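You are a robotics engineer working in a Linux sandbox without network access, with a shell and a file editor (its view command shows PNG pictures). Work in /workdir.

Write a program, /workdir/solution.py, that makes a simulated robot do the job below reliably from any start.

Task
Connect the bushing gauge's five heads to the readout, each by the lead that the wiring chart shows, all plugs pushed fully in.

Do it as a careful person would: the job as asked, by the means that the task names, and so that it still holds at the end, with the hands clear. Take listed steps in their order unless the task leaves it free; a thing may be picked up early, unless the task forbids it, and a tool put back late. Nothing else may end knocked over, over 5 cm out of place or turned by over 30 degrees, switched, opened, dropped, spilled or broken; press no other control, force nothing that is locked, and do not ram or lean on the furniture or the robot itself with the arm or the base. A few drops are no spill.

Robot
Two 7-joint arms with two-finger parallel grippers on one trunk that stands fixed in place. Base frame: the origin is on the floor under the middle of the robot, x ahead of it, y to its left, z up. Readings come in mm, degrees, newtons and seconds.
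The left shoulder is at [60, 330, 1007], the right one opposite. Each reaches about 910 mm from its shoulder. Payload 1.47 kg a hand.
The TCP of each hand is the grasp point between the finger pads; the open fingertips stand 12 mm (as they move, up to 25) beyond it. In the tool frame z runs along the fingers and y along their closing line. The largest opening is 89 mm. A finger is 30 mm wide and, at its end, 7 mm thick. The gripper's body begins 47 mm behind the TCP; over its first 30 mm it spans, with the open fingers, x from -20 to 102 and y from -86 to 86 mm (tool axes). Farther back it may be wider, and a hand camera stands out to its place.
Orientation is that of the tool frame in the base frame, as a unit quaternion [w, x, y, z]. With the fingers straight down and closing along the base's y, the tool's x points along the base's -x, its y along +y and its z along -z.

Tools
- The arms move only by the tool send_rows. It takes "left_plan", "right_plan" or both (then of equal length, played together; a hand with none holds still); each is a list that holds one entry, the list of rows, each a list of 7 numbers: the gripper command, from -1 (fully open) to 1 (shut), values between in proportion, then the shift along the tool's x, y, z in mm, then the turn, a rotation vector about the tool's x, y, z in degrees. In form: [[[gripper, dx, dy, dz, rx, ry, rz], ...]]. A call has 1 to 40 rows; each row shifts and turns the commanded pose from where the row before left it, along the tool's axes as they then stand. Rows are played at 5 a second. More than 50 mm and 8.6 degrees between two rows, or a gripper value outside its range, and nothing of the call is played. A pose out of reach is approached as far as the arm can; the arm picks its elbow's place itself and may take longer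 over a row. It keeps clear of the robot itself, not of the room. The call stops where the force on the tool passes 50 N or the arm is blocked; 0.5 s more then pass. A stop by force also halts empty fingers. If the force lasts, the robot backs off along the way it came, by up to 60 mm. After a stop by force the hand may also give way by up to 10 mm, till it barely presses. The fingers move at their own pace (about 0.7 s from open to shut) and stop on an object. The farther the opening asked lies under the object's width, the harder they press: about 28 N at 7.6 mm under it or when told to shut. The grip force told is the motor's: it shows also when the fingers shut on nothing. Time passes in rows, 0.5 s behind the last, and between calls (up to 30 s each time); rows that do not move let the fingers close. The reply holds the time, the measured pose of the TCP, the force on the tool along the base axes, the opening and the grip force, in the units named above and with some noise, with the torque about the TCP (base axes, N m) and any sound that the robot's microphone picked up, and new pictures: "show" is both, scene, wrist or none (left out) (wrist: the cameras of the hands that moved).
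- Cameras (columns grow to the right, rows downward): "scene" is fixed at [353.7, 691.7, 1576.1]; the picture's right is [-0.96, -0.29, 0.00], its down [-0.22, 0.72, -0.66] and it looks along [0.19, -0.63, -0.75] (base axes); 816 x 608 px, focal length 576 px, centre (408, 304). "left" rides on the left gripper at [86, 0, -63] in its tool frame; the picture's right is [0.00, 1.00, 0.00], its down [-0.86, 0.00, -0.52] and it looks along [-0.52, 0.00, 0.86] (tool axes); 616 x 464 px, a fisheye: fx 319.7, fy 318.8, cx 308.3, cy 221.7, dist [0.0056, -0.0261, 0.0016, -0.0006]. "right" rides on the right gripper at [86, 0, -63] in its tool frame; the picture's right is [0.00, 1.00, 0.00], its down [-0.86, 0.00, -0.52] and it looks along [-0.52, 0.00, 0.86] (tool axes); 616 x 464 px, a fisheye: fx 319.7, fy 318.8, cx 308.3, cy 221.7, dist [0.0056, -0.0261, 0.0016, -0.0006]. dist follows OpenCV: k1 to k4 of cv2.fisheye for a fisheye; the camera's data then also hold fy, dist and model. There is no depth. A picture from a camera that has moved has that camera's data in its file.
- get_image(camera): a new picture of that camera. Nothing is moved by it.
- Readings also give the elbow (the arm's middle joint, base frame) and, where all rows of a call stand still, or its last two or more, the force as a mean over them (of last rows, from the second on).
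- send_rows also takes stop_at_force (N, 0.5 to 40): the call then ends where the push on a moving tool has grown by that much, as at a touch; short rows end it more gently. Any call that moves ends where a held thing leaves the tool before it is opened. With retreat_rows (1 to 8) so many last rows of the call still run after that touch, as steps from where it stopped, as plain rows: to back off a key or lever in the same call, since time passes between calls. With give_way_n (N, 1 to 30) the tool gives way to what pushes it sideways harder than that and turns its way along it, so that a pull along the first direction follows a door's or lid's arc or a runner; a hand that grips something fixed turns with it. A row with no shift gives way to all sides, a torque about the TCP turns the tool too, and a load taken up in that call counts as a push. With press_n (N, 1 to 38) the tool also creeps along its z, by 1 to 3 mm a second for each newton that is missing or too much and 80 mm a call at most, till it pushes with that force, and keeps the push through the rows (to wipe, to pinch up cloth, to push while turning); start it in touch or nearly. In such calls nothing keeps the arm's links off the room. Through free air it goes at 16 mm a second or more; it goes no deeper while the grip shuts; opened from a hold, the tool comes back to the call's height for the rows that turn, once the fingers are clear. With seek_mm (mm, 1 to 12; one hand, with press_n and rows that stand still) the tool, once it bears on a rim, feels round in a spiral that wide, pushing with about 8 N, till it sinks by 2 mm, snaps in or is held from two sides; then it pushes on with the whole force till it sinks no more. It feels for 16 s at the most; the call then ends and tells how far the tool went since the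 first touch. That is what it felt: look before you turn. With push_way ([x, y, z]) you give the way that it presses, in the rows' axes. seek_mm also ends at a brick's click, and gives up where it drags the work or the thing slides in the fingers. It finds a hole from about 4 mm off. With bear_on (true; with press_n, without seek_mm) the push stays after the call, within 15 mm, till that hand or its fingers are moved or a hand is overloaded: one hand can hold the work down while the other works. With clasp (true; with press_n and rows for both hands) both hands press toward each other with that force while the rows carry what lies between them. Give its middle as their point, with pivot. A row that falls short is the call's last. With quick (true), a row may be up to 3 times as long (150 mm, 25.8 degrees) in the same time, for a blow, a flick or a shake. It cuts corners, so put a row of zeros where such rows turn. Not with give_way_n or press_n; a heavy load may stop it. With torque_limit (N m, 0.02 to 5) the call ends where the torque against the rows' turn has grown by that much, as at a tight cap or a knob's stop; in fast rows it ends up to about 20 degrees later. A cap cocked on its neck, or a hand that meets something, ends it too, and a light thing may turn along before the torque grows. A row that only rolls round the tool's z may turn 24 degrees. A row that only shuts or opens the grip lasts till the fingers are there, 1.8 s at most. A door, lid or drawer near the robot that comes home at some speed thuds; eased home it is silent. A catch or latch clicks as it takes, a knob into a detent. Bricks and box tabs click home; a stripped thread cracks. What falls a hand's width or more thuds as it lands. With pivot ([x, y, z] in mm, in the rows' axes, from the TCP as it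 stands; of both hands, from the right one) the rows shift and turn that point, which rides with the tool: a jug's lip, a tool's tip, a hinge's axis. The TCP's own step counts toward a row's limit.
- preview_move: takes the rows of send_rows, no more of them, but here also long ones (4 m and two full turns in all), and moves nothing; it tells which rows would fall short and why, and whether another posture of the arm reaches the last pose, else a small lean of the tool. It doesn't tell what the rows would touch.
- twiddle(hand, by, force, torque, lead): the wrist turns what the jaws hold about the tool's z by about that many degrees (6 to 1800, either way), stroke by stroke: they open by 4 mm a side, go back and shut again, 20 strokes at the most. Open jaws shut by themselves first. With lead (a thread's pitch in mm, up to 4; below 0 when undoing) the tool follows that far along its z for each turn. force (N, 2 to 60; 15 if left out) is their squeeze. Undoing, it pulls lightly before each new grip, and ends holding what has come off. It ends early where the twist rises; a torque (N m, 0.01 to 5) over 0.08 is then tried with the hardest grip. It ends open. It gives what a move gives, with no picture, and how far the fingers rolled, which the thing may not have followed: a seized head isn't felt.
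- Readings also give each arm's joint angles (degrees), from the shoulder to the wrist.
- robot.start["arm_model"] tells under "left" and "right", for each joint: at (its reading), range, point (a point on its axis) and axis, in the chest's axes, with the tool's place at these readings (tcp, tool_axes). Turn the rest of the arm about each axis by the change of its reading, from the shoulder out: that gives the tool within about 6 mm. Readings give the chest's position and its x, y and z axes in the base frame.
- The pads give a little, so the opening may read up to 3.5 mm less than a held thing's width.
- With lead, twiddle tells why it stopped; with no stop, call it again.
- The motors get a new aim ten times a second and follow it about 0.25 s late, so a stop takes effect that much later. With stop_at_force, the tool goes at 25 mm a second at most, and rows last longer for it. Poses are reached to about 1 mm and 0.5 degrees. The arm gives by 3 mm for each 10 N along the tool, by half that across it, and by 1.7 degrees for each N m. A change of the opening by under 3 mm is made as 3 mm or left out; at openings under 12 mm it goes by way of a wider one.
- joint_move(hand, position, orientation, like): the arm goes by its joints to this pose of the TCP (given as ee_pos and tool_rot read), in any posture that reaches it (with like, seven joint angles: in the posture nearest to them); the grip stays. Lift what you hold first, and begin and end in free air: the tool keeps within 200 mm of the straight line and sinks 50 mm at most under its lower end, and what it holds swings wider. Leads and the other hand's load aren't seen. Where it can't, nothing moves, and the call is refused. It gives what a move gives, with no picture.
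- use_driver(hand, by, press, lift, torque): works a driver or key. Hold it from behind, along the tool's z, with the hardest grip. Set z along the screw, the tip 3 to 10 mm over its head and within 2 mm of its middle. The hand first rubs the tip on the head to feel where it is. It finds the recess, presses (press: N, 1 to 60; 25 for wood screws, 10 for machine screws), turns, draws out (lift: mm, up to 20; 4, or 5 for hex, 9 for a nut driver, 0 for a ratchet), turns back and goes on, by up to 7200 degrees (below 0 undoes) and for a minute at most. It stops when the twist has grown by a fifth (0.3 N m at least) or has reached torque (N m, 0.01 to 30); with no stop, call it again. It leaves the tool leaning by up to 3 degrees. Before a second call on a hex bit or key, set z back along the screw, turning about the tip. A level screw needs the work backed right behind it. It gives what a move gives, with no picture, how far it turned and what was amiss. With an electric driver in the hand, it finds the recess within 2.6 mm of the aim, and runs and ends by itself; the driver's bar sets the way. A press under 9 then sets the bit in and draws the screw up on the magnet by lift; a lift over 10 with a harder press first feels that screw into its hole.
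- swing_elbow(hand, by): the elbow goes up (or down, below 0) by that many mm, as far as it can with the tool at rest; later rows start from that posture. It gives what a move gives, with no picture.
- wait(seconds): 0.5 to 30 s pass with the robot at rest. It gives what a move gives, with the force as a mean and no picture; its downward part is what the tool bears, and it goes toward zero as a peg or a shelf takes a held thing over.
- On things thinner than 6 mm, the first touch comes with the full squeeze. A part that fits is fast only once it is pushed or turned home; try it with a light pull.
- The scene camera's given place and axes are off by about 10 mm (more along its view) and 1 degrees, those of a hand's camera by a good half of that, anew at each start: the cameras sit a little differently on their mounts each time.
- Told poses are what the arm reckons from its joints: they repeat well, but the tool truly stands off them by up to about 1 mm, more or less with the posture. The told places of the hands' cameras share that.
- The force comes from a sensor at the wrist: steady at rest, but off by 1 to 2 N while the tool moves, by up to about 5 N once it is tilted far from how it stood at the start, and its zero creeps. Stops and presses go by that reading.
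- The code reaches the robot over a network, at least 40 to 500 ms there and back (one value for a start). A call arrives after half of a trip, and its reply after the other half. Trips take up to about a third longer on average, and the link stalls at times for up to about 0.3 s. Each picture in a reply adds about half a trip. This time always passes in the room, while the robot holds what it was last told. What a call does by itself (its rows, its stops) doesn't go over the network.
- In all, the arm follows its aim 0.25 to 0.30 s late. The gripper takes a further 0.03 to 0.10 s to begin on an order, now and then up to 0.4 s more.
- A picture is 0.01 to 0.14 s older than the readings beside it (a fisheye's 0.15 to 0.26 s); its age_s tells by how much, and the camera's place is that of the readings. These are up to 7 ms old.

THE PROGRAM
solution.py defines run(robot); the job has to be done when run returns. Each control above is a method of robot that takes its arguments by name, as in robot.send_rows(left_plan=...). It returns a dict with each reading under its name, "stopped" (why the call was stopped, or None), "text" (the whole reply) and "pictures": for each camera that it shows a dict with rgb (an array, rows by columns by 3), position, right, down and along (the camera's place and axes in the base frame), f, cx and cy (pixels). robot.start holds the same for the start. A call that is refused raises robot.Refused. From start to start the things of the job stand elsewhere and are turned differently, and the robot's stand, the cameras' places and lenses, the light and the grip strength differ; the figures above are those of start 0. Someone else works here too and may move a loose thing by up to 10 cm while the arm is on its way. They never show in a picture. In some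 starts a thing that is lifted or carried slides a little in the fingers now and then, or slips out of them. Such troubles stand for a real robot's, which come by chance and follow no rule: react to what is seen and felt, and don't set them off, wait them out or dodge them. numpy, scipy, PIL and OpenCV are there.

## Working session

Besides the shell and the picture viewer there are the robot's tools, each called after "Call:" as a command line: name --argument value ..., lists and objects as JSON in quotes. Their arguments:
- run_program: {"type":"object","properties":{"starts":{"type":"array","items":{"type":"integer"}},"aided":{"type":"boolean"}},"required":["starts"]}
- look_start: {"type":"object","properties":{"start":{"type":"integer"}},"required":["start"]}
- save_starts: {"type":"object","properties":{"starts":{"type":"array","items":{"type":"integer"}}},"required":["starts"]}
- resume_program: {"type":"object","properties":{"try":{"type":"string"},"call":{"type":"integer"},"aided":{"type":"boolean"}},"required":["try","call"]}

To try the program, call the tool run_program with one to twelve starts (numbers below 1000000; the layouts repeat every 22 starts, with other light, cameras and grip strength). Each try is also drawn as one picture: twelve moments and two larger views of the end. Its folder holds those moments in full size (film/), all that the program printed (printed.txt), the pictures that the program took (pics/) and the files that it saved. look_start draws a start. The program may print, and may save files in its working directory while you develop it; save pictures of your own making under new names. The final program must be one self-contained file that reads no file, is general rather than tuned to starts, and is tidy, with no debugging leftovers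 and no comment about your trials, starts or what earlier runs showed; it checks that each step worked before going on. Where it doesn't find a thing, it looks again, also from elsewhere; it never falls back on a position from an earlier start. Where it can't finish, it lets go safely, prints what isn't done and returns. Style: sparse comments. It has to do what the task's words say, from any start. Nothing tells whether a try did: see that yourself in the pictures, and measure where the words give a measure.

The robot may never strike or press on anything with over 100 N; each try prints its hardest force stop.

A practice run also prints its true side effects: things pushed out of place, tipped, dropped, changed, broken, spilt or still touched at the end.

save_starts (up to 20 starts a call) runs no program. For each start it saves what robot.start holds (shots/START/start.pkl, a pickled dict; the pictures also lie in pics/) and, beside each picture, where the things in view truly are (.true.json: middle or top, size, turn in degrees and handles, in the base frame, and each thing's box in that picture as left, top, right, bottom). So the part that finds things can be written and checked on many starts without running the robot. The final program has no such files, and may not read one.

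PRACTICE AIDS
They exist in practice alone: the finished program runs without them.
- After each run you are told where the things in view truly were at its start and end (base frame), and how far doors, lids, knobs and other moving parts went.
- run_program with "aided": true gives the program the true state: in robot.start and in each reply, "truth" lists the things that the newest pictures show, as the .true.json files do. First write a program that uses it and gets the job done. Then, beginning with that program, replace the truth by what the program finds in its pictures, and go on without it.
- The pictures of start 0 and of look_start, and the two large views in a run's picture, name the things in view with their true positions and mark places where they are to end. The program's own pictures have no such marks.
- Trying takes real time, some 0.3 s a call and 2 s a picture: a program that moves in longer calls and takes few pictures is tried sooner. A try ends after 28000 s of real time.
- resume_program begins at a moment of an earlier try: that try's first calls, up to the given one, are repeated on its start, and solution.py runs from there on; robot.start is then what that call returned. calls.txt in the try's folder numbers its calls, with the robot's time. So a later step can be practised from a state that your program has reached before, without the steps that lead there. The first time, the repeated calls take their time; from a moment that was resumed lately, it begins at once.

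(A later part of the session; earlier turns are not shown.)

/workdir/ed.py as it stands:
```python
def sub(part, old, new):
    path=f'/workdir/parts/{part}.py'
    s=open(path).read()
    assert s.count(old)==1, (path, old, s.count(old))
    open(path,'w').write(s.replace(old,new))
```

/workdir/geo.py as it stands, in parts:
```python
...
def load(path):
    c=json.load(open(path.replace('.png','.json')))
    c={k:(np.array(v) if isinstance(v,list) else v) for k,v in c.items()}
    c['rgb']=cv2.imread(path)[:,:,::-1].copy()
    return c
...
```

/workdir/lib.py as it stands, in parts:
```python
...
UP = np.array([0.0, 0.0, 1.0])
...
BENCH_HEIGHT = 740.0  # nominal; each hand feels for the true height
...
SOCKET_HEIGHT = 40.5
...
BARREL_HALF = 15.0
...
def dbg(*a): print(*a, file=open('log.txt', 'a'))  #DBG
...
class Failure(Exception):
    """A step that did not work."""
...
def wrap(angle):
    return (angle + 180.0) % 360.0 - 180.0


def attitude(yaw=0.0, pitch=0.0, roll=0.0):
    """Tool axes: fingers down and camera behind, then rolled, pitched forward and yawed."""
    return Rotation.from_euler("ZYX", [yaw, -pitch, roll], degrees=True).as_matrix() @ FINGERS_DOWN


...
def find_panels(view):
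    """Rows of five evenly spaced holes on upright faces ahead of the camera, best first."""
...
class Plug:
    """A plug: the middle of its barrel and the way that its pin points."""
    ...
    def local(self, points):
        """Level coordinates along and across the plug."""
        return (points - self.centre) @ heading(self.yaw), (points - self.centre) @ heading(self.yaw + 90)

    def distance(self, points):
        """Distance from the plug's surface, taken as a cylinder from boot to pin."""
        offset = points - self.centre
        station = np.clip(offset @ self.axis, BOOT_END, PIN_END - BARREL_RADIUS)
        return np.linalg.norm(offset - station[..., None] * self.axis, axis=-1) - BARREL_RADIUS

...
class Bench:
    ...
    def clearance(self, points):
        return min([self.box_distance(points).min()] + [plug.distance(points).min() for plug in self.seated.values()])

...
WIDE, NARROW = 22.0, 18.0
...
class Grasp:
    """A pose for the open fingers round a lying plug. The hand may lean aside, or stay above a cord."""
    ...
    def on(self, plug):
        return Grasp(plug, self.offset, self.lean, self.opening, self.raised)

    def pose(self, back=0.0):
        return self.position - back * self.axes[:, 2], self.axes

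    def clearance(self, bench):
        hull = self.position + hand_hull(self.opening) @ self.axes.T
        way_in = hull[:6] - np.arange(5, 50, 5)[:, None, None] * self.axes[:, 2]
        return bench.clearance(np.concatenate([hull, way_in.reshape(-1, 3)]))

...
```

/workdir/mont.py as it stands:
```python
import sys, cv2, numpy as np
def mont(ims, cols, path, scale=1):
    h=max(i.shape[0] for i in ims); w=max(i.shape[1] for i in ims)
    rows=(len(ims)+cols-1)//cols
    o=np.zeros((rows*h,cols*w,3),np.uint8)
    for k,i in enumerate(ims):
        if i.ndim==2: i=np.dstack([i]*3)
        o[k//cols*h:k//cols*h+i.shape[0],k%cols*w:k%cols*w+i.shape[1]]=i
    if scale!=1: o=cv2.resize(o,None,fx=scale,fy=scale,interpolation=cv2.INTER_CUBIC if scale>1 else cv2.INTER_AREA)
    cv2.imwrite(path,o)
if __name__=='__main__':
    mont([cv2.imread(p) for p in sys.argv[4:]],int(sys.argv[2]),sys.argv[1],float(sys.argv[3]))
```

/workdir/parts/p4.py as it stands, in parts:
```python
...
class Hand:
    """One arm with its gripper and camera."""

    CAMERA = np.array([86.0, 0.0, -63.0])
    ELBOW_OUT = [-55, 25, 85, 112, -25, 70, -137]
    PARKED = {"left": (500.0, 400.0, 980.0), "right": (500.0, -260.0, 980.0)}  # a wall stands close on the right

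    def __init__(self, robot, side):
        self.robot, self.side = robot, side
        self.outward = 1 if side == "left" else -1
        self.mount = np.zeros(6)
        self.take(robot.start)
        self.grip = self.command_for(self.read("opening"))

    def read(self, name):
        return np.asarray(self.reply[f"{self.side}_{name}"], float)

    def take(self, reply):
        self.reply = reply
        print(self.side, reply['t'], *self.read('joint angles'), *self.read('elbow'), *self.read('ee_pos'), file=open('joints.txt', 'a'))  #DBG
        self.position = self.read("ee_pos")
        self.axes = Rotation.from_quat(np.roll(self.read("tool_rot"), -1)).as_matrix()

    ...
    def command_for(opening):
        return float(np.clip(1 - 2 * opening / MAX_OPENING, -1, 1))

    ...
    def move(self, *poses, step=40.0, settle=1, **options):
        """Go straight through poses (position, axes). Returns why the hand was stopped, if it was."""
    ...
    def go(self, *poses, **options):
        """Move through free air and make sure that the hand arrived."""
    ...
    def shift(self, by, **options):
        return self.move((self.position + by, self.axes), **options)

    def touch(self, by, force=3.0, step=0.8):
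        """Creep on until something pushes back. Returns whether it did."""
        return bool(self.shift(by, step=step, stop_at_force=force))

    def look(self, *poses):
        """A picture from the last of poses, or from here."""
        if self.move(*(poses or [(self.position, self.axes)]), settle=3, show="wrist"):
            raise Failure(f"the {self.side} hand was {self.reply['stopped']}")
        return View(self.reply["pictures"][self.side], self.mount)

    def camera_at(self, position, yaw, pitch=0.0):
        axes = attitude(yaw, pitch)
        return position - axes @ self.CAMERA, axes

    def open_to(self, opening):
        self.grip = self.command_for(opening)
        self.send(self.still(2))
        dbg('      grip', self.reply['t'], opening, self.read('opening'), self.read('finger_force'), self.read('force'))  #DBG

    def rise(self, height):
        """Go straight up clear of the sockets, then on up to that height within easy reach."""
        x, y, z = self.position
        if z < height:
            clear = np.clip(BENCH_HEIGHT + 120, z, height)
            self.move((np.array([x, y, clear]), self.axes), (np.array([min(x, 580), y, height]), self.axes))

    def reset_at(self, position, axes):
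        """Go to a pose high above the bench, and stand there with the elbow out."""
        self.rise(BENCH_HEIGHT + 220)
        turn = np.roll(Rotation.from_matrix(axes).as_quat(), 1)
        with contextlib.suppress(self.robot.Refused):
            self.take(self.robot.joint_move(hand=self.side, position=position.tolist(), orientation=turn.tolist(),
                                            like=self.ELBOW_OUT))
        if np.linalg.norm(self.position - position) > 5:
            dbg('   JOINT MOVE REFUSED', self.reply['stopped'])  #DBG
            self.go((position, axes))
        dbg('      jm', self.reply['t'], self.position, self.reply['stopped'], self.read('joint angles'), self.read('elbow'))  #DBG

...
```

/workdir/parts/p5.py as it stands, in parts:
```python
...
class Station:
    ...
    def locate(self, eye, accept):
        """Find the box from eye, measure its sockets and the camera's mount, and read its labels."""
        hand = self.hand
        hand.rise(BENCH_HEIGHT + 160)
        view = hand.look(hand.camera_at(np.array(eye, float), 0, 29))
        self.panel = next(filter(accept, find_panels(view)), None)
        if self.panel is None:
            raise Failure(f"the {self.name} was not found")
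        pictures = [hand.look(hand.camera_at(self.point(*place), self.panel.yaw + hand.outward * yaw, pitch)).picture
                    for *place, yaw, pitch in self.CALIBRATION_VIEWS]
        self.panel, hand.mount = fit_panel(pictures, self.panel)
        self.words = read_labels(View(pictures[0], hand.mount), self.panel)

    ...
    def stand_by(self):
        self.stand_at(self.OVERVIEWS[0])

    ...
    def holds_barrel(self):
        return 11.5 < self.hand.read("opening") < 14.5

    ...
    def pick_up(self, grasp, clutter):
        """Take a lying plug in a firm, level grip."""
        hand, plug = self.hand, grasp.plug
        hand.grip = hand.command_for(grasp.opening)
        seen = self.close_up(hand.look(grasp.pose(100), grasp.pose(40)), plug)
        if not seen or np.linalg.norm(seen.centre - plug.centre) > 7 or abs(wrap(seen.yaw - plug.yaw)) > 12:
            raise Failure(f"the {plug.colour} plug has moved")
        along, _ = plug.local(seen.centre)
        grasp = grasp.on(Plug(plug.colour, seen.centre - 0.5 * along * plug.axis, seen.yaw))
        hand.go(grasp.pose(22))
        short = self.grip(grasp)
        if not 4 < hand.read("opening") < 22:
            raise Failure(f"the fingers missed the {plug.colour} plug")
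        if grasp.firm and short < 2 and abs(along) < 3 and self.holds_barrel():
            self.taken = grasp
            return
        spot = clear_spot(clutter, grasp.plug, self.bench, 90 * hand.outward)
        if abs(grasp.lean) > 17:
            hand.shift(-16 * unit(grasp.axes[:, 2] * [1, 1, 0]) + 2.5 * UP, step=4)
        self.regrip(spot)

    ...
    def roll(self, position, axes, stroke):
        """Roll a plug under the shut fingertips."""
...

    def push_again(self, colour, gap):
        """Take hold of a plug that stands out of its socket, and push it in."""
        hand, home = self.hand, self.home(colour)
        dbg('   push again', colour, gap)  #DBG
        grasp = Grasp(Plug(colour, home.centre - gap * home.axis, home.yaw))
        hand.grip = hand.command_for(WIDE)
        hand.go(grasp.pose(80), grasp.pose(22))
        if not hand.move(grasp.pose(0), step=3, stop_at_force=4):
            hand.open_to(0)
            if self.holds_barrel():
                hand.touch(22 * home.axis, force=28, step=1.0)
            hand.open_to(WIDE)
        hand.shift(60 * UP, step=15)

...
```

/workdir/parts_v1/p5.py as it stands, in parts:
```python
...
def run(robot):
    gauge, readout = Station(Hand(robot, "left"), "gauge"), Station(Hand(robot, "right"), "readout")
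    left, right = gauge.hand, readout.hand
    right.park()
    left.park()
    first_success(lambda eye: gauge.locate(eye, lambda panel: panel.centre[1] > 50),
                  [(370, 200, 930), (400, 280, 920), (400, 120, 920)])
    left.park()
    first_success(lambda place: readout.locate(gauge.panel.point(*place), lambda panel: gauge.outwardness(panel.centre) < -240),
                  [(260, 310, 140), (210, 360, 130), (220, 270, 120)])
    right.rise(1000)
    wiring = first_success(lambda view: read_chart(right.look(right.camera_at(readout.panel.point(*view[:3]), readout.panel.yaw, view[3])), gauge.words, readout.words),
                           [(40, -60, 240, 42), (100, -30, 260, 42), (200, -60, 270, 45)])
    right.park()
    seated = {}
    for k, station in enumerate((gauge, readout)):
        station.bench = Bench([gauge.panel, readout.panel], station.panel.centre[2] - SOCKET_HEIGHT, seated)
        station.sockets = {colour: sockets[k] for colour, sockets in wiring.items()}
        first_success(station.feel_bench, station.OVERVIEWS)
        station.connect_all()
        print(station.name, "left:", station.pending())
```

```bash
cd /workdir && grep -A14 "inject back" runs/025_start6/log.txt | cut -c1-230; grep -A9 "push again" runs/025_start11/log.txt | cut -c1-230 | head -24;  grep -A9 "push again green" runs/025_start6/log.txt | cut -c1-230
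```

```text
   FAILED inject back 6, side 2.5
      mv r 579.7 [ 636.9 -151.4  810.6] [-0.   0.3  0.2] [ 0.3  0.6 -0.5] 12.8 -137.8  
      mv r 581.2 [ 643.9 -151.4  798.6] [0.5 0.1 0.1] [ 0.2  0.9 -0.5] 12.8 -138.1  
      mv r 582.7 [ 644.4 -151.3  798.7] [ 0.   0.  -0.1] [-0.1  0.5 -0.5] 12.8 -138.1  
    standoff [-13.7   2.5  18.5]
      mv r 588.5 [ 664.4 -151.4  798.6] [-3.6  1.4 -0. ] [-0.1  1.1 -0.5] 12.8 -139.2 stopped in row 25 (right hand): the force on the tool changed by as much as was asked; the 
    first touch -0.4 [ 1.4 -0. ]
      mv r 591.3 [ 675.4 -150.   798.6] [-9.5  0.4 -0.1] [-0.4  2.4 -1.3] 12.8 -140.3 stopped in row 11 (right hand): the force on the tool changed by as much as was asked; the 
    push 12 5.0 [ 1.8 -0.1] [-0.4  2.4 -1.3] False
      mv r 595.0 [ 684.4 -149.6  798.5] [-13.3  -0.   -0.5] [ 0.   3.1 -1.9] 12.8 -141.4 stopped in row 15 (right hand): the force on the tool changed by as much as was asked; the SNAP
    push 22 10.1 [ 1.8 -0.6] [ 0.   3.1 -1.9] True
      grip 596.3 22.0 21.6 0.0 [ 0.5  0.3 -0.3]
      mv r 598.2 [ 671.5 -151.   858.8] [-0.2  0.1  0.1] [ 0.4  0.1 -0.2] 21.6 -142.4  
      mv r 600.1 [ 580.  -150.9  960. ] [-0.2 -0.2 -0.5] [ 0.1  0.1 -0.7] 21.6 -141.3  
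      jm 601.3 [ 553.6 -145.1  977. ] None [ -40.1   26.    72.2  101.4  -26.2   71.8 -131.3] [ 202.1 -384.  1262.9]
   push again red 5.3769585069333985
      mv l 701.8 [611.2 355.2 821.3] [0.3 1.1 0.2] [-0.5 -0.2  0.2] 22.3 -155.5  
      mv l 704.2 [611.2 355.2 799.3] [ 0.1 -0.4 -0.1] [-0.3 -0.2  0.5] 22.3 -154.3  
      grip 705.4 0 12.8 27.6 [-1.3 -0.1  0.3]
      mv l 710.2 [633.2 354.9 799.3] [-14.7   0.2  -5.2] [-0.9 -0.6  0.4] 12.8 -155.8 stopped in row 21 (left hand): the force on the tool changed by as much as was asked; the  
      grip 711.4 22.0 21.5 0.1 [-0.6 -0.1  0.5]
      mv l 713.2 [618.5 355.1 854.1] [-0.8  0.1  0.5] [-0.3 -0.5  0.5] 21.5 -158.6  
   push again green 4.936366126284826
      mv l 715.2 [611.3 220.2 821.3] [-0.2 -0.5 -0.8] [-0.7 -0.2  0.3] 21.5 -142.1  
      mv l 717.6 [611.3 220.2 799.3] [0.1 0.9 0.2] [-0.6  0.1  0.4] 21.5 -141.3  
      grip 718.8 0 12.8 27.9 [-0.2 -2.2  0.1]
      mv l 723.6 [633.5 220.  799.6] [-13.3  -0.3  -1.4] [-0.1 -0.5  0.4] 12.8 -142.8 stopped in row 21 (left hand): the force on the tool changed by as much as was asked; the  SNAP
      grip 724.8 22.0 21.5 0.1 [-0.7  0.2  0.4]
      mv l 726.6 [620.1 219.7 858.2] [-0.4  0.   0. ] [-0.8 -0.1 -0.1] 21.5 -145.3  
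      mv l 728.2 [580.  219.7 960. ] [-0.6 -0.4  0.3] [-0.6 -0.4  0.5] 21.5 -149.4  
      jm 730.0 [653.6 323.3 943.5] None [ -42.2   39.5   60.3   85.5  -35.    75.5 -148.9] [ 244.1  435.1 1216.1]
      mv l 732.2 [653.6 323.3 943.5] [ 0.9  1.  -0.8] [-0.6 -0.1  0.4] 21.5 -149.0  
--
   push again yellow 3.5846922574581104
      mv l 915.9 [613.1 400.2 821.3] [-0.1  0.4 -0.2] [-0.1 -0.3  0.4] 21.5 -160.1  
      mv l 918.3 [613.1 400.2 799.3] [-0.  -0.8  0.2] [-0.5 -0.4  0.7] 21.5 -159.3  
      grip 919.5 0 12.8 27.2 [-0.6  0.   1.1]
      mv l 924.6 [635.  399.6 799.5] [-11.2   0.3  -2.5] [-26.6   0.4   6.4] 12.8 -160.3  
      grip 926.3 22.0 21.2 0.1 [-4.   0.7  1.5]
   push again green 5.836487099848286
      mv l 832.1 [661.4 170.4 821.3] [ 0.2  0.4 -0.7] [0.5 0.1 0.1] 21.6 -144.3  
      mv l 834.6 [661.4 170.4 799.3] [0.8 0.4 0.3] [0.7 0.3 0.1] 21.6 -143.7  
      grip 835.9 0 12.8 28.0 [ 0.4 -1.2  0.1]
      mv l 840.1 [683.8 170.5 799.5] [-17.7  -0.3  -3.2] [ 0.7 -1.3  0.4] 12.8 -144.7 stopped in row 18 (left hand): the force on the tool changed by as much as was asked; the  
      grip 841.4 22.0 21.6 0.0 [ 0.6  0.  -0.2]
      mv l 843.3 [666.  170.2 856.3] [0.2 0.1 0.5] [0.6 0.3 0.2] 21.6 -146.5  
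      mv l 845.2 [580.  170.3 960. ] [-0.5  0.1 -1.1] [ 0.5 -0.1  0.2] 21.6 -147.7  
      jm 847.5 [704.2 274.4 942.7] None [ -22.6   45.9   47.1   66.8  -32.3   79.9 -149.5] [ 292.   385.  1184.9]
      mv l 849.8 [704.2 274.4 942.7] [0.6 1.2 0. ] [ 0.6  0.4 -0.1] 21.6 -149.7  
```

```bash
cd /workdir && cat > pt.py <<'E'
"""pt.py RUN t0 t1 side [cols scale]: montage of pictures taken between two times"""
import sys,glob,json,cv2
from mont import mont
d,t0,t1,side=sys.argv[1],float(sys.argv[2]),float(sys.argv[3]),sys.argv[4]
ims=[]
for p in sorted(glob.glob(f'{d}/pics/*_{side}.png')):
    j=json.load(open(p[:-3]+'json')); t=j.get('t')
    if t is None: print(j.keys()); break
    if t0<=t<=t1:
        i=cv2.imread(p); cv2.putText(i,f'{p[-13:-4]} {t}',(150,455),0,0.7,(0,0,255),2); ims.append(i)
print(len(ims))
mont(ims[:12],int(sys.argv[5]) if len(sys.argv)>5 else 3,'v/a.png',float(sys.argv[6]) if len(sys.argv)>6 else 1)
E
cat runs/025_start6/pics/004_left.json | head -30; ls runs/025_start6/pics/*right.png | tail -42 | xargs -n1 basename | tr '\n' ' '; sed -n '/== readout green/,/== readout red 760/p' runs/025_start6/log.txt | grep -vE '^      [a-z]+ \[' | cut -c1-150
```

```text
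{"position": [370.0, 199.6, 931.2], "right": [-0.0035, 1.0, -0.0061], "down": [0.5016, 0.007, 0.8651], "along": [0.8651, 0.0001, -0.5016], "f": 319.7, "cx": 308.3, "cy": 221.7, "fy": 318.8, "dist": [0.0056, -0.0261, 0.0016, -0.0006], "model": "fisheye", "age_s": 0.196}161_right.png 194_right.png 195_right.png 196_right.png 202_right.png 203_right.png 204_right.png 213_right.png 223_right.png 245_right.png 264_right.png 266_right.png 267_right.png 277_right.png 285_right.png 293_right.png 294_right.png 296_right.png 304_right.png 311_right.png 313_right.png 314_right.png 325_right.png 330_right.png 331_right.png 333_right.png 337_right.png 338_right.png 339_right.png 343_right.png 344_right.png 355_right.png 356_right.png 357_right.png 367_right.png 377_right.png 378_right.png 379_right.png 388_right.png 396_right.png 425_right.png 428_right.png == readout green 602.8 try 1 missing set()
      mv r 607.2 [ 645.2 -330.5  888.1] [-1.1 -0.5  0.2] [ 0.1  0.1 -0.3] 21.6 -73.0  
   grasp [ 656.8 -279.4  746.1] 269 cost 0.0 off -8.0 lean 2.5 22.0 0.0
      mv r 609.8 [ 654.3 -271.4  805.3] [ 0.6  0.1 -0.2] [ 0.3  0.5 -0.3] 21.6 -62.5  
    close (array([-0.3,  0.2]), np.float64(0.0), 0.03)
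      mv r 611.4 [ 655.3 -271.3  787.3] [ 0.4  0.1 -0.3] [ 0.2  0.  -0.4] 21.6 -61.8  
      mv r 613.1 [ 656.  -271.3  771.4] [-0.2  0.7  0.2] [ 0.1  0.2 -0.2] 21.6 -61.2  
      mv r 616.2 [ 656.4 -271.3  761.4] [-0.4 -0.4  3.8] [ 0.  -0.1  0.1] 21.6 -61.1 stopped in row 12 (right hand): the force on the tool changed by 
      mv r 617.1 [ 656.  -271.7  765.7] [ 0.1 -0.  -0.5] [ 0.1  0.2 -0.1] 21.6 -61.1  
      grip 618.4 0 12.8 27.8 [ 0.3  0.2 -0.5]
    grip short -0.2 12.8 [ 0.3  0.2 -0.5]
      mv r 622.9 [643.3 -58.9 811.1] [-0.3  0.3  0.5] [ 0.3 -0.3 -0.2] 12.8 -131.9  
      mv r 624.4 [650.3 -58.9 799.1] [ 0.1 -0.3 -0. ] [ 0.1  0.1 -0.4] 12.8 -132.6  
      mv r 625.9 [650.4 -59.2 799.1] [-0.1  0.1  0. ] [ 0.2  0.3 -0.4] 12.8 -132.6  
    standoff [-7.  0. 19.]
      mv r 629.2 [670.8 -58.8 799.1] [-12.4  -0.7  -0.2] [-0.5 -0.1 -1. ] 12.8 -133.7 stopped in row 13 (right hand): the force on the tool changed by
   FAILED inject half push
      mv r 631.3 [673.4 -59.5 798.9] [-12.9  -0.1  -0.2] [ 2.2  0.8 -1.7] 12.8 -134.2 stopped in row 7 (right hand): the force on the tool changed by 
      grip 632.6 22.0 22.3 0.0 [ 0.1  0.3 -0.3]
      mv r 634.5 [659.9 -58.7 859. ] [ 0.1  0.  -0.2] [ 0.4 -0.1 -0.3] 22.3 -135.5  
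      mv r 636.6 [580.  -58.7 960. ] [ 0.1 -0.2  0.4] [ 0.1  0.  -0.4] 22.3 -131.7  
      jm 637.9 [ 553.6 -144.   977.2] None [ -40.1   26.1   72.3  101.4  -26.    71.7 -131.1] [ 202.  -384.  1262.9]
      mv r 639.4 [ 553.6 -144.   977.2] [-0.2 -0.1 -0.2] [ 0.3  0.2 -0.3] 22.3 -131.2  
   order harm 0.0 [('r', 'red', [560.0, -105.0], 283)]
== readout red 639.4 try 1 missing set()
      mv r 643.1 [ 570.8 -154.3  888.1] [ 0.  -1.1  0. ] [ 0.3  0.1 -0.3] 22.3 -67.4  
   grasp [ 559.3 -104.6  746.1] 283 cost 0.0 off -8.0 lean 0.0 22.0 0.0
      mv r 645.9 [557.5 -96.8 804.6] [-0.1  0.4 -0.3] [ 0.1  0.4 -0.3] 22.3 -55.3  
    close (array([0.2, 0. ]), np.float64(0.0), 0.02)
      mv r 647.3 [557.6 -96.9 786.6] [0.2 0.6 0. ] [ 0.3  0.2 -0.1] 22.3 -54.0  
      mv r 649.0 [557.6 -96.9 770.6] [-0.2 -0.4  0. ] [ 0.2  0.1 -0.3] 22.3 -53.6  
      mv r 651.6 [557.6 -96.9 760.6] [-0.1 -0.6  4.1] [0.2 0.1 0.1] 22.3 -53.7 stopped in row 10 (right hand): the force on the tool changed by as muc
      mv r 652.5 [557.5 -97.5 765.2] [ 0.   0.  -0.5] [ 0.3  0.2 -0.2] 22.3 -53.7  
      grip 654.0 0 12.8 28.2 [ 0.2  0.1 -0.3]
    grip short 0.1 12.8 [ 0.2  0.1 -0.3]
   FAILED inject drop
      mv r 657.8 [ 626.5 -103.9  838.6] [-0.1  0.   1. ] [ 0.1  0.2 -0.6] 12.8 -133.3  
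      grip 659.0 20 19.6 0.0 [ 0.2  0.2 -0.1]
      grip 660.3 0 0.0 22.6 [ 0.1  0.3 -0.5]
      mv r 662.1 [ 643.  -103.9  810.6] [-0.1  0.   0.1] [ 0.2  0.1 -0.3] 0.0 -134.1  
      mv r 663.5 [ 650.  -103.9  798.6] [-0.3 -0.3 -0.1] [ 0.1  0.5 -0.2] 0.0 -134.4  
      mv r 665.0 [ 649.7 -104.2  798.5] [-0.1  0.1  0. ] [ 0.1  0.4 -0.3] 0.0 -134.4  
    standoff [-7.5  0.  18.5]
   FAILED the red plug has slid in the fingers
      grip 666.5 18.0 18.0 0.0 [ 0.4  0.4 -0.2]
      mv r 668.2 [ 649.2 -104.   848.4] [0.4 0.1 0.3] [-0.1  0.3 -0.2] 18.0 -136.5  
      mv r 670.1 [ 580.  -103.9  960. ] [0.7 0.4 0.3] [ 0.1  0.2 -0.2] 18.0 -135.4  
      jm 671.2 [ 553.5 -144.5  977. ] None [ -39.9   26.2   72.2  101.2  -26.5   72.1 -130.9] [ 202.  -383.8 1263. ]
      mv r 672.7 [ 553.5 -144.5  977. ] [-0.1  0.7 -0.1] [ 0.3  0.3 -0.5] 18.0 -130.9  
   order harm 0.0 [('r', 'red', [654.0, -104.0], 307)]
== readout red 672.7 try 2 missing set()
      mv r 676.2 [ 663.3 -152.1  888.1] [-0.3 -0.3  0. ] [ 0.2  0.3 -0.3] 18.0 -76.7  
   grasp [ 651.2 -108.   746.1] 330 cost 2.0 off 0 lean 12.5 18.0 0.0
      mv r 679.9 [ 644.5 -119.6  806.5] [ 0.4  0.4 -0.1] [ 0.   0.5 -0.5] 18.0 -109.0  
    close (array([-1.8,  4.2]), np.float64(-18.6), 0.34)
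   FAILED the red plug has moved
      mv r 682.0 [ 639.6 -128.7  855.2] [-0.3  0.4  0.3] [ 0.   0.5 -0.4] 18.0 -111.2  
      mv r 683.8 [ 580.  -128.3  960. ] [-0.2  0.6 -0.1] [ 0.   0.2 -0.6] 18.0 -113.4  
      jm 685.1 [ 554.1 -144.3  977.3] None [ -41.1   28.5   74.7  100.8  -28.9   73.1 -129.3] [ 208.  -391.9 1258.1]
      mv r 686.6 [ 554.1 -144.3  977.3] [ 0.   0.4 -0.1] [ 0.3  0.3 -0.6] 18.0 -129.4  
   order harm 0.0 [('r', 'red', [654.0, -104.0], 308)]
== readout red 686.6 try 3 missing set()
      mv r 690.1 [ 663.3 -151.9  888.1] [-0.5 -0.1  0. ] [ 0.3  0.3 -0.4] 18.0 -75.7  
   grasp [ 651.2 -108.1  746.1] 330 cost 2.0 off 0 lean 12.5 18.0 0.0
      mv r 693.8 [ 644.5 -119.7  806.5] [ 0.2 -0.8  0.3] [ 0.   0.3 -0.3] 18.0 -108.1  
    close (array([-1.6,  4.9]), np.float64(-19.6), 0.33)
   FAILED the red plug has moved
      mv r 695.9 [ 639.3 -129.7  855.7] [ 0.2 -0.2  0. ] [ 0.1  0.4 -0.2] 18.0 -110.4  
      mv r 697.6 [ 580.  -129.9  960. ] [-0.2  0.2 -0.4] [ 0.   0.4 -0.3] 18.0 -112.1  
      jm 699.0 [ 553.9 -144.2  977.3] None [ -42.3   30.3   76.9  100.9  -30.7   73.8 -128.4] [ 210.9 -397.9 1253.8]
      mv r 700.5 [ 553.9 -144.2  977.3] [-0.1  0.1  0.1] [ 0.4  0.3 -0.4] 18.0 -128.3  
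   order harm 0.0 [('r', 'red', [654.0, -104.0], 308)]
== readout red 700.5 try 4 missing set()
      mv r 703.0 [ 636.9 -104.   903.1] [-0.4  0.  -1.1] [-0.1  0.5 -0.4] 18.0 -135.6  
   tug red [ 654. -104.  746.] [591. -50. 746.] -42 [3. 0. 0.] [-33.  30.   0.]
      mv r 706.7 [591.4 -49.7 786.6] [0.9 0.1 0.7] [0.1 0.3 0.1] 18.0 -84.7  
      mv r 708.4 [591.4 -49.7 770.6] [-0.2 -0.6 -0.6] [0.1 0.  0.4] 18.0 -84.3  
      mv r 710.4 [591.4 -49.7 760.6] [ 0.2 -0.2  8.1] [-0.1 -0.1  0.9] 18.0 -84.3 stopped in row 6 (right hand): the force on the tool changed by as m
      mv r 711.2 [591.6 -49.9 769.2] [-0.2 -0.1 -0.3] [-0.1  0.3  0.6] 18.0 -84.3  
      grip 712.5 0 0.0 22.6 [-0.1 -0.2  0.2]
    grip short 4.1 0.0 [-0.1 -0.2  0.2]
   FAILED the fingers missed the red cord
      grip 713.9 18.0 18.0 0.0 [0.1 0.2 0.2]
      mv r 715.6 [591.4 -49.9 819.4] [-0.4 -0.2 -0.8] [ 0.   0.3 -0.3] 18.0 -86.6  
      mv r 717.5 [580.  -50.1 960. ] [0.3 0.4 0.8] [ 0.3  0.2 -0.5] 18.0 -90.9  
      jm 719.2 [ 553.7 -143.4  977.3] None [ -40.    27.    72.9  100.9  -27.1   72.5 -130.6] [ 204.9 -385.9 1261.1]
      mv r 720.7 [ 553.7 -143.4  977.3] [ 0.1 -0.5 -0.2] [-0.1  0.4 -0.3] 18.0 -130.5  
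   order harm 0.0 [('r', 'red', [659.0, -104.0], 318)]
== readout red 720.7 try 5 missing set()
      mv r 724.2 [ 663.3 -152.2  888.1] [-0.  -0.4 -0.2] [ 0.   0.3 -0.5] 18.0 -76.5  
   grasp [ 656.1 -105.1  746.1] 331 cost 4.5 off -20 lean 10.0 18.0 4.6
      mv r 728.0 [ 633.3 -105.   808.2] [ 0.4  0.2 -0. ] [-0.2  0.5 -0.3] 18.0 -107.3  
    close (array([-0.8,  2.1]), np.float64(-7.9), 0.33)
      mv r 729.7 [636.1 -97.3 790.5] [-0.1  0.   0.7] [-0.2  0.4 -0.3] 18.0 -97.4  
      mv r 731.4 [637.8 -95.1 774.7] [-0.1  0.1  0.1] [ 0.3 -0.7  1.3] 18.0 -96.8  
      mv r 734.0 [638.4 -94.3 768.8] [ 0.3 -0.   2.2] [ 0.4 -0.6  1.3] 18.0 -97.7 stopped in row 9 (right hand): the force on the tool changed by as m
      mv r 734.9 [638.6 -94.4 771.5] [ 0.1 -0.   0. ] [ 0.3 -0.5  1. ] 18.0 -97.7  
      grip 736.2 0 12.8 27.5 [ 0.2 -0.5  0.8]
    grip short 2.1 12.8 [ 0.2 -0.5  0.8]
   regrip at [ 604.7 -164.   746.1] 323
      mv r 739.6 [ 589.2 -152.3  779.8] [-0.7  0.8 -1.3] [ 0.3  0.2 -0.4] 12.8 -98.3  
      mv r 742.8 [ 588.5 -151.5  764.5] [0.7 0.4 6.7] [ 0.3  0.3 -0.2] 12.8 -98.0 stopped in row 13 (right hand): the force on the tool changed by as 
      mv r 743.7 [ 589.2 -151.1  771.8] [0.1 0.1 0.4] [ 0.3  0.1 -0.2] 12.8 -98.0  
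      grip 745.0 22.0 22.3 0.0 [ 0.2  0.1 -0.5]
      mv r 746.5 [ 589.3 -151.1  772.3] [0. 0. 0.] [ 0.2  0.1 -0.2] 22.3 -98.1  
    close (array([0.4, 1.2]), np.float64(-4.6), 0.07)
      mv r 748.3 [ 598.7 -159.5  770.6] [-0.3 -0.  -1. ] [ 0.1  0.4 -0.1] 22.3 -99.4  
      mv r 750.1 [ 598.7 -159.5  760.6] [-0.2  0.1  7.8] [-0.3  0.2  0.5] 22.3 -99.3 stopped in row 6 (right hand): the force on the tool changed by a
      mv r 751.1 [ 598.5 -159.4  768.9] [ 0.   0.1 -0.5] [-0.2 -0.1  0.5] 22.3 -99.3  
      grip 752.4 0 12.8 28.4 [ 0.1  0.6 -0.1]
    grip short 3.8 12.8 [ 0.1  0.6 -0.1]
   FAILED the grip on the red plug is not firm
      grip 753.7 18.0 17.6 0.1 [-0.2  0.4  0.2]
      mv r 755.4 [ 598.5 -159.2  818.7] [-0. -1.  0.] [ 0.3  0.2 -0.4] 17.6 -101.9  
      mv r 757.3 [ 580.  -160.2  960. ] [-0.7  0.4 -0.2] [ 0.   0.4 -0.3] 17.6 -108.8  
      jm 758.6 [ 553.1 -143.8  977.2] None [ -39.5   26.1   71.8  101.   -26.1   72.3 -131.3] [ 203.  -383.1 1263.2]
      mv r 760.1 [ 553.1 -143.8  977.2] [ 0.3  0.  -0.2] [ 0.4  0.1 -0.2] 17.6 -131.2  
   order harm 0.0 [('r', 'red', [606.0, -164.0], 319)]
== readout red 760.1 try 6 missing set()
```

```bash
cd /workdir && P=runs/025_start6/pics; python mont.py v/a.png 3 1 $P/285_right.png $P/293_right.png $P/311_right.png $P/325_right.png $P/330_right.png $P/331_right.png $P/333_right.png $P/355_right.png $P/377_right.png
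```

```text
(no output)
```

View /workdir/v/a.png

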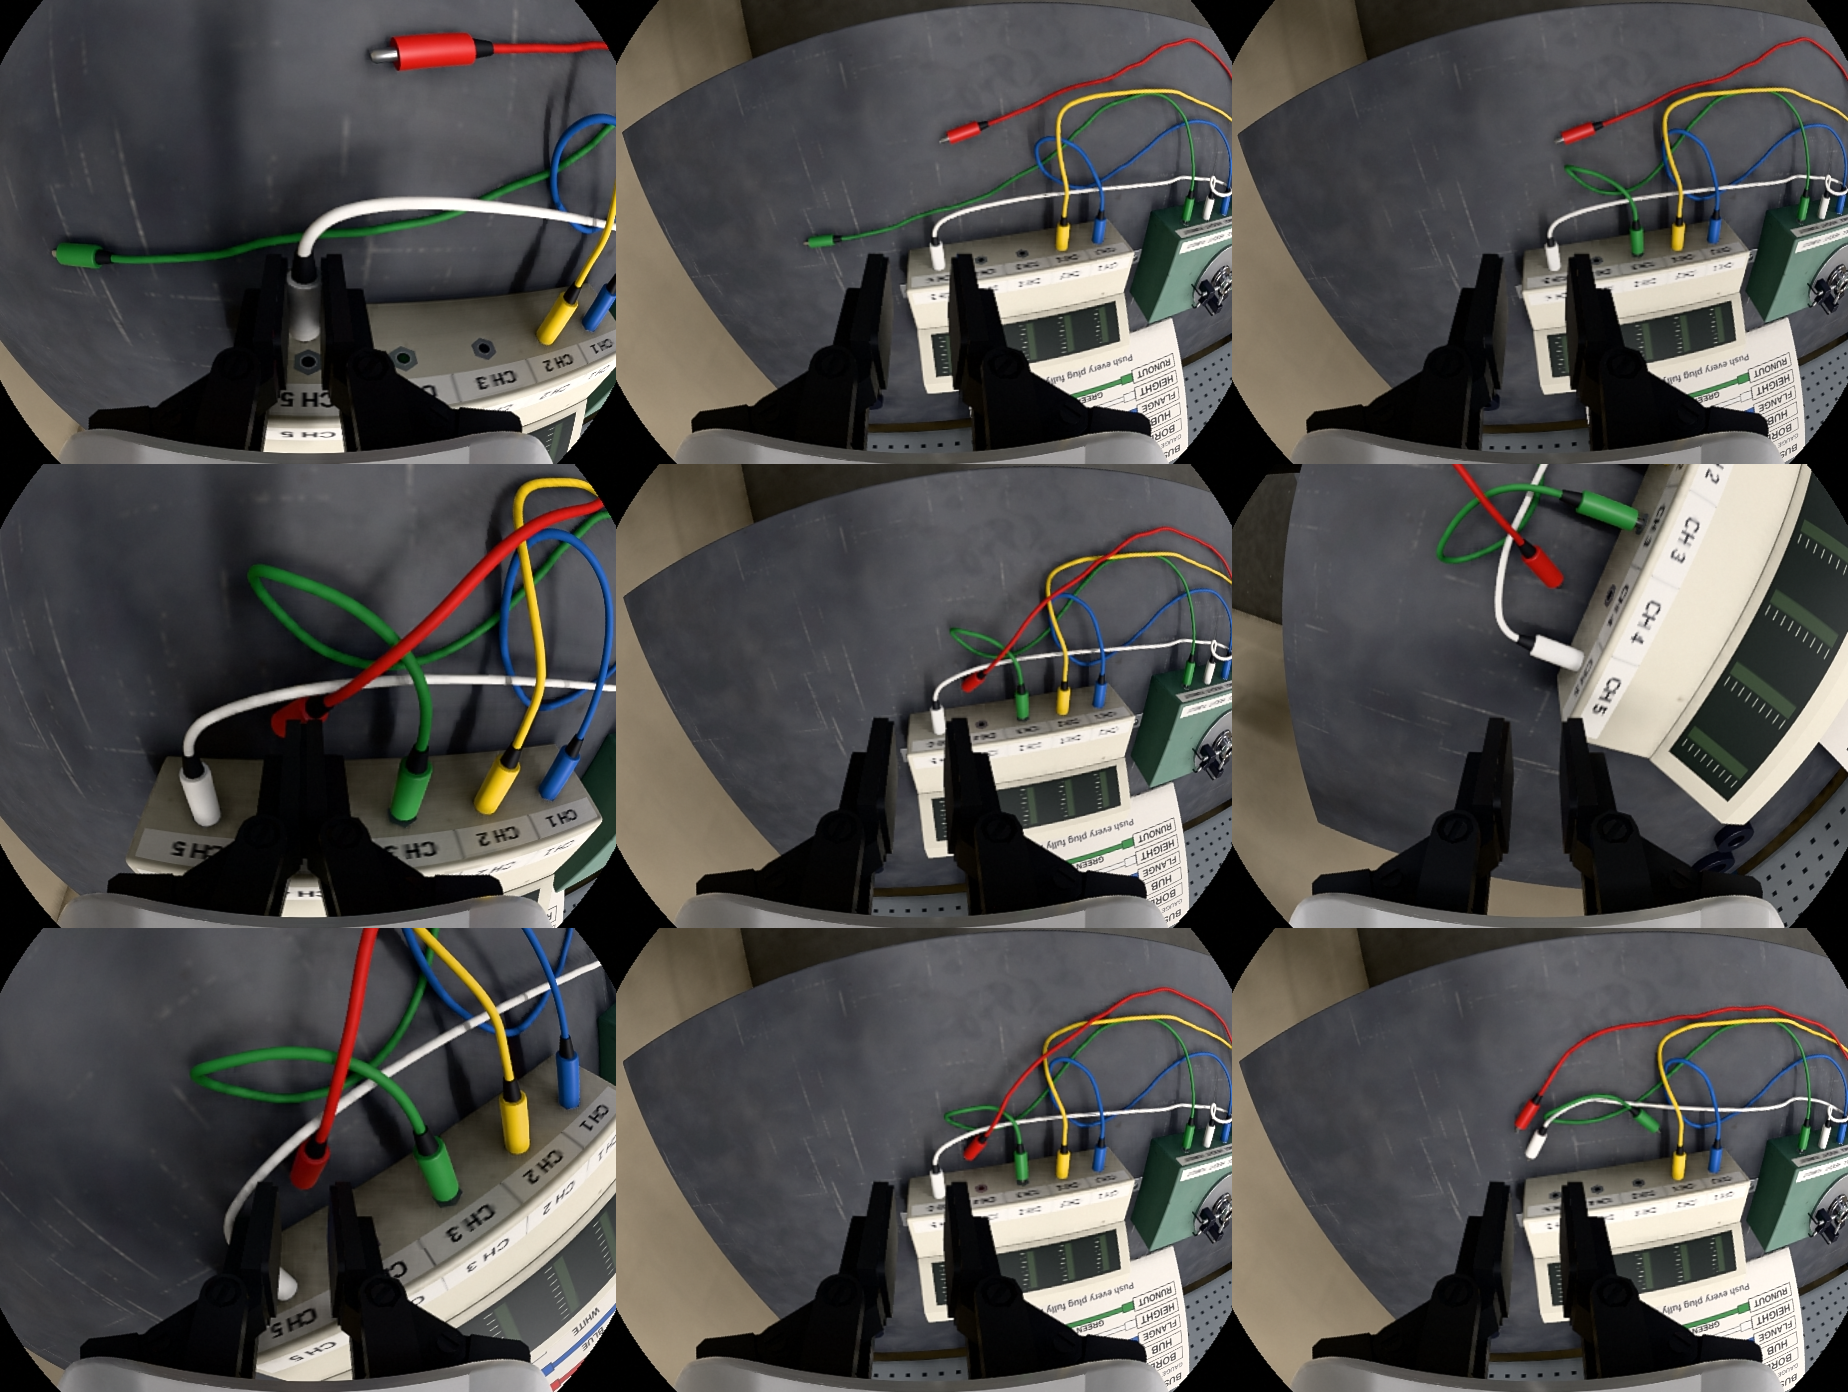

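```bash
cd /workdir && python - <<'E'
from ed import sub
s=open('parts/p4.py').read()
i=s.index('    def reset_at(')
s=s[:i]+'''    def swing_to(self, position, axes, posture):
        """Move by the joints to a pose, in the posture nearest to the given one. Returns whether it arrived."""
        turn = np.roll(Rotation.from_matrix(axes).as_quat(), 1)
        try:
            self.take(self.robot.joint_move(hand=self.side, position=position.tolist(), orientation=turn.tolist(),
                                            like=posture))
        except self.robot.Refused as refusal:  #DBG
            dbg('   JOINT MOVE REFUSED', refusal)  #DBG
            return False  #DBG
        except self.robot.Refused:
            return False
        dbg('      jm', self.reply['t'], self.position, self.reply['stopped'], self.read('joint angles'), self.read('elbow'))  #DBG
        return not self.reply["stopped"]

    def reset_at(self, position, axes, posture=LOOKING_DOWN):
        """Go as near as it can to a pose high above the bench, and stand there with the elbow out."""
        self.rise(BENCH_HEIGHT + 220)
        if not self.swing_to(position, axes, posture):
            self.move((position, axes))
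            self.swing_to(self.position, self.axes, posture)

    def park(self):
        self.reset_at(np.array(self.PARKED[self.side]), attitude(10 * self.outward))
'''
s=s.replace('''    ELBOW_OUT = [-55, 25, 85, 112, -25, 70, -137]
''','''    LOOKING_DOWN = [-55, 25, 85, 112, -25, 70, -137]  # postures that keep the wrist well bent
    LOOKING_AHEAD = [-45, 45, 80, 125, -80, 55, -100]
''')
open('parts/p4.py','w').write(s)
sub('p5','''        hand.rise(BENCH_HEIGHT + 160)
        view = hand.look(hand.camera_at(np.array(eye, float), 0, 29))
        self.panel = next(filter(accept, find_panels(view)), None)
''','''        hand.reset_at(*hand.camera_at(np.array(eye, float), 0, 29), hand.LOOKING_AHEAD)
        self.panel = next(filter(accept, find_panels(hand.look())), None)
''')
sub('p6','''    left, right = gauge.hand, readout.hand

    right.park()
    left.park()
''','''    readout.hand.park()
''')
sub('p6','''    left.park()
    eyes''','''    gauge.hand.park()
    eyes''')
sub('p5','''        if not seen or np.linalg.norm(seen.centre - plug.centre) > 7 or abs(wrap(seen.yaw - plug.yaw)) > 12:
            raise Failure(f"the {plug.colour} plug has moved")
        along, _ = plug.local(seen.centre)
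        grasp = grasp.on(Plug(plug.colour, seen.centre - 0.5 * along * plug.axis, seen.yaw))
''','''        mismatch = plug.mismatch(seen) if seen else np.inf  # grows if the plug is propped up on a cord
        if mismatch > 12:
            raise Failure(f"the {plug.colour} plug has moved")
        along, _ = plug.local(seen.centre)
        grasp = grasp.on(Plug(plug.colour, seen.centre - 0.5 * along * plug.axis, seen.yaw))
        if grasp.clearance(self.bench) < -2:
            raise Failure(f"there is no room for the hand at the {plug.colour} plug")
''')
sub('p5','''short < 2 and abs(along) < 3 and self.holds_barrel()''','''short < 2 and mismatch < 3.5 and self.holds_barrel()''')
sub('p2','''    def distance(self, points):
        """Distance from the plug's''','''    def mismatch(self, other):
        """How far the ends of this barrel lie from those of another."""
        return max(np.linalg.norm(self.centre - other.centre + end * (self.axis - other.axis))
                   for end in (-BARREL_HALF, BARREL_HALF))

    def distance(self, points):
        """Distance from the plug's''')
s=open('parts/p5.py').read()
i=s.index('    def push_again(')
s=s[:i]+'''    def rework(self, colour, gap, draw_out):
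        """Take hold of a plug that stands out of its socket; push it in, or draw it out onto the bench."""
        hand, home = self.hand, self.home(colour)
        dbg('   push again', colour, round(gap, 1), draw_out)  #DBG
        grasp = Grasp(Plug(colour, home.centre - gap * home.axis, home.yaw))
        hand.grip = hand.command_for(WIDE)
        hand.go(grasp.pose(80), grasp.pose(22))
        if not hand.move(grasp.pose(0), step=3, stop_at_force=4):
            hand.open_to(0)
            if self.holds_barrel() and draw_out:
                hand.shift(-75 * home.axis, step=3)
                hand.touch(-SOCKET_HEIGHT * UP, step=2)
            elif self.holds_barrel():
                hand.touch(22 * home.axis, force=25, step=1.0)
            hand.open_to(WIDE)
        hand.shift(60 * UP, step=15)

    def verify(self):
        """Look at the sockets and rework what stands out. What is not fully in then counts as loose again."""
        gaps = self.gaps()
        for draw_out, limit in ((False, 2.5), (True, 3.0)):
            proud = {colour: gap for colour, gap in gaps.items() if gap > limit}
            for colour, gap in proud.items():
                with contextlib.suppress(Failure):
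                    self.rework(colour, gap, draw_out)
            if proud:
                gaps = self.gaps()
        for colour in self.sockets:
            if gaps.get(colour, np.inf) > 3:
                self.bench.seated.pop((self.name, colour), None)
        self.stand_by()
'''
open('parts/p5.py','w').write(s)
E
./mk; python build.py p1 p2 p2b p3 p4 p5 p6 x3; grep -n "close (" runs/024_*/log.txt | sed 's/.*close//' | python -c "
import sys,re,numpy as np
v=[]
for l in sys.stdin:
    n=[float(x) for x in re.findall(r'-?\d+\.\d*',l)]
    v.append(np.hypot(n[0],abs(n[1])+15*abs(np.radians(n[2]))))
print(np.sort(v).round(1))"
```

```text
[0.1 0.2 0.2 0.2 0.2 0.2 0.2 0.3 0.3 0.3 0.3 0.3 0.3 0.3 0.3 0.3 0.3 0.3
 0.3 0.3 0.3 0.3 0.4 0.4 0.4 0.4 0.4 0.4 0.4 0.4 0.4 0.4 0.5 0.5 0.5 0.5
 0.5 0.5 0.5 0.5 0.5 0.5 0.6 0.6 0.6 0.6 0.6 0.6 0.6 0.6 0.7 0.7 0.7 0.7
 0.7 0.8 0.8 0.8 0.8 0.9 0.9 0.9 0.9 0.9 0.9 1.  1.  1.  1.  1.  1.1 1.1
 1.2 1.4 1.6 1.8 1.9 2.2 2.2 2.3 2.6 2.6 2.8 4.8 6.1 7.4]
```

Call:
run_program --starts '[6,10,15]'

```text
start 6: the program ran to its end; ended at 1809 s after 780 calls; force stops 1, the hardest at 55 N; side effects: none; picture: runs/026_start6/film.png
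truly, at the start (base frame, mm): yellow lead middle [591.0, 50.0, 743.0]; yellow plug middle [579.0, 340.0, 746.0], turned -175.0 degrees; yellow plug middle [606.0, -241.0, 746.0], turned 12.0 degrees; red lead middle [552.0, 189.0, 743.0]; red plug middle [530.0, 482.0, 746.0], turned -176.0 degrees; red plug middle [577.0, -105.0, 746.0], turned 6.0 degrees; blue lead middle [668.0, -18.0, 743.0]; blue plug middle [609.0, 265.0, 746.0], turned 28.0 degrees; blue plug middle [688.0, -312.0, 746.0], turned -177.0 degrees; white lead middle [653.0, 226.0, 743.0]; white plug middle [653.0, 521.0, 746.0], turned 180.0 degrees; white plug middle [656.0, -69.0, 746.0], turned 1.0 degrees; green lead middle [595.0, 44.0, 744.0]; green plug middle [476.0, 308.0, 746.0], turned -145.0 degrees; green plug middle [651.0, -242.0, 746.0], turned 10.0 degrees; master bushing middle [778.0, 260.0, 831.0], turned -90.0 degrees
truly, at the end (base frame, mm): yellow lead middle [571.0, 145.0, 758.0]; yellow plug middle [675.0, 350.0, 779.0], turned 88.0 degrees; yellow plug middle [675.0, -15.0, 780.0], turned -112.0 degrees; red lead middle [562.0, 106.0, 761.0]; red plug middle [503.0, 372.0, 747.0], turned -142.0 degrees; red plug middle [674.0, -104.0, 779.0], turned -112.0 degrees; blue lead middle [586.0, 129.0, 769.0]; blue plug middle [684.0, 241.0, 749.0], turned -7.0 degrees; blue plug middle [675.0, 30.0, 780.0], turned 112.0 degrees; white lead middle [591.0, 25.0, 761.0]; white plug middle [675.0, 215.0, 780.0], turned 90.0 degrees; white plug middle [674.0, -149.0, 780.0], turned 87.0 degrees; green lead middle [601.0, 23.0, 772.0]; green plug middle [675.0, 170.0, 780.0], turned 89.0 degrees; green plug middle [675.0, -60.0, 780.0], turned -90.0 degrees; master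 bushing middle [778.0, 260.0, 831.0], turned -90.0 degrees
Trying again: the white plug has slid in the fingers.
Trying again: the white plug is not where it was seen.
Trying again: the white plug did not snap in.
Trying again: the blue plug did not snap in.
Trying again: the blue plug has moved.
Trying again: the green plug has slid in the fingers.
Trying again: the green plug did not snap in.
Trying again: the green plug did not snap in.
Trying again: the red plug did not snap in.
Trying again: the grip on the red plug is not firm.
Trying again: the left hand did not reach [563. 252. 778.].
Trying again: the white plug did not snap in.
Trying again: the grip on the white plug is not firm.
Not plugged in: the red lead at the gauge, the blue lead at the gauge.

start 10: the program ran to its end; ended at 1633 s after 829 calls; force stops 0; side effects: gw red lead a on the floor; gw red lead b on the floor; picture: runs/026_start10/film.png
truly, at the start (base frame, mm): yellow lead middle [472.0, -199.0, 743.0]; yellow plug middle [484.0, 96.0, 746.0], turned 175.0 degrees; yellow plug middle [461.0, -493.0, 746.0], turned 8.0 degrees; red lead middle [434.0, -53.0, 743.0]; red plug middle [426.0, 242.0, 746.0], turned 19.0 degrees; red plug middle [442.0, -348.0, 746.0], turned 5.0 degrees; blue lead middle [571.0, -141.0, 744.0]; blue plug middle [603.0, 152.0, 746.0], turned 175.0 degrees; blue plug middle [553.0, -435.0, 746.0], turned 3.0 degrees; white lead middle [542.0, -6.0, 743.0]; white plug middle [563.0, 286.0, 746.0], turned 175.0 degrees; white plug middle [512.0, -297.0, 746.0], turned -4.0 degrees; green lead middle [539.0, -33.0, 743.0]; green plug middle [474.0, 252.0, 746.0], turned -170.0 degrees; green plug middle [608.0, -317.0, 746.0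], turned 19.0 degrees; master bushing middle [728.0, 110.0, 831.0], turned -90.0 degrees
truly, at the end (base frame, mm): yellow lead middle [423.0, -174.0, 667.0]; yellow plug middle [624.0, -165.0, 780.0], turned -98.0 degrees; red lead middle [365.0, 366.0, 6.0]; red plug middle [183.0, 181.0, 7.0], turned 96.0 degrees; blue lead middle [550.0, 12.0, 755.0]; blue plug middle [625.0, 110.0, 780.0], turned -90.0 degrees; blue plug middle [625.0, -120.0, 780.0], turned -92.0 degrees; white lead middle [509.0, -123.0, 753.0]; white plug middle [624.0, 64.0, 781.0], turned -178.0 degrees; white plug middle [625.0, -300.0, 780.0], turned -93.0 degrees; green lead middle [525.0, -59.0, 760.0]; green plug middle [624.0, 19.0, 780.0], turned -86.0 degrees; green plug middle [625.0, -210.0, 780.0], turned -91.0 degrees; master bushing middle [728.0, 110.0, 831.0], turned -90.0 degrees
Trying again: the green plug has slid in the fingers.
Trying again: the green plug did not snap in.
Trying again: the blue plug has moved.
Trying again: the fingers missed the yellow plug.
Trying again: the grip on the yellow plug is not firm.
Trying again: the red lead is not in sight.
Trying again: the red lead is not in sight.
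Trying again: the red lead is not in sight.
Trying again: the red lead is not in sight.
Trying again: the red lead is not in sight.
Trying again: the red lead is not in sight.
Trying again: the yellow plug is not where it was seen.
Trying again: the red lead is not in sight.
Trying again: the red lead is not in sight.
Trying again: the red lead is not in sight.
Trying again: the yellow plug is not where it was seen.
Trying again: the yellow plug is not where it was seen.
Trying again: the yellow plug is not where it was seen.
Trying again: the red lead is not in sight.
Trying again: the red lead is not in sight.
Trying again: the grip on the blue plug is not firm.
Trying again: the blue plug has slid in the fingers.
Trying again: the red lead is not in sight.
Trying again: the red lead is not in sight.
Trying again: the red lead is not in sight.
Trying again: the red lead is not in sight.
Trying again: the red lead is not in sight.
Trying again: the red lead is not in sight.
Not plugged in: the yellow lead at the gauge, the red lead at the gauge, the red lead at the readout.

start 15: the program ran to its end; ended at 1124 s after 472 calls; force stops 0; side effects: none; picture: runs/026_start15/film.png
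truly, at the start (base frame, mm): yellow lead middle [619.0, -74.0, 743.0]; yellow plug middle [649.0, 219.0, 746.0], turned -1.0 degrees; yellow plug middle [577.0, -366.0, 746.0], turned 172.0 degrees; red lead middle [555.0, 79.0, 743.0]; red plug middle [558.0, 372.0, 746.0], turned -3.0 degrees; red plug middle [545.0, -213.0, 746.0], turned 178.0 degrees; blue lead middle [662.0, 43.0, 743.0]; blue plug middle [662.0, 338.0, 746.0], turned 0.0 degrees; blue plug middle [659.0, -252.0, 746.0], turned 179.0 degrees; white lead middle [607.0, -94.0, 743.0]; white plug middle [625.0, 198.0, 746.0], turned 168.0 degrees; white plug middle [644.0, -385.0, 746.0], turned 10.0 degrees; green lead middle [554.0, 4.0, 743.0]; green plug middle [526.0, 295.0, 746.0], turned -176.0 degrees; green plug middle [575.0, -289.0, 746.0], turned 5.0 degrees
truly, at the end (base frame, mm): yellow lead middle [561.0, 47.0, 757.0]; yellow plug middle [675.0, 250.0, 780.0], turned -90.0 degrees; yellow plug middle [675.0, -115.0, 780.0], turned -98.0 degrees; red lead middle [563.0, -1.0, 756.0]; red plug middle [675.0, 205.0, 780.0], turned -68.0 degrees; red plug middle [675.0, -205.0, 780.0], turned -93.0 degrees; blue lead middle [530.0, 57.0, 759.0]; blue plug middle [675.0, 160.0, 780.0], turned -90.0 degrees; blue plug middle [675.0, -70.0, 780.0], turned -90.0 degrees; white lead middle [558.0, -76.0, 754.0]; white plug middle [675.0, 115.0, 780.0], turned 87.0 degrees; white plug middle [675.0, -250.0, 780.0], turned -99.0 degrees; green lead middle [530.0, -38.0, 760.0]; green plug middle [675.0, 70.0, 780.0], turned 90.0 degrees; green plug middle [675.0, -160.0, 780.0], turned 89.0 degrees; master bushing middle [778.0, 160.0, 831.0], turned -90.0 degrees
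Trying again: the blue plug has slid in the fingers.
Trying again: the blue plug did not snap in.
Trying again: the white plug has moved.
Trying again: the red plug has slid in the fingers.
All five leads are connected.
```

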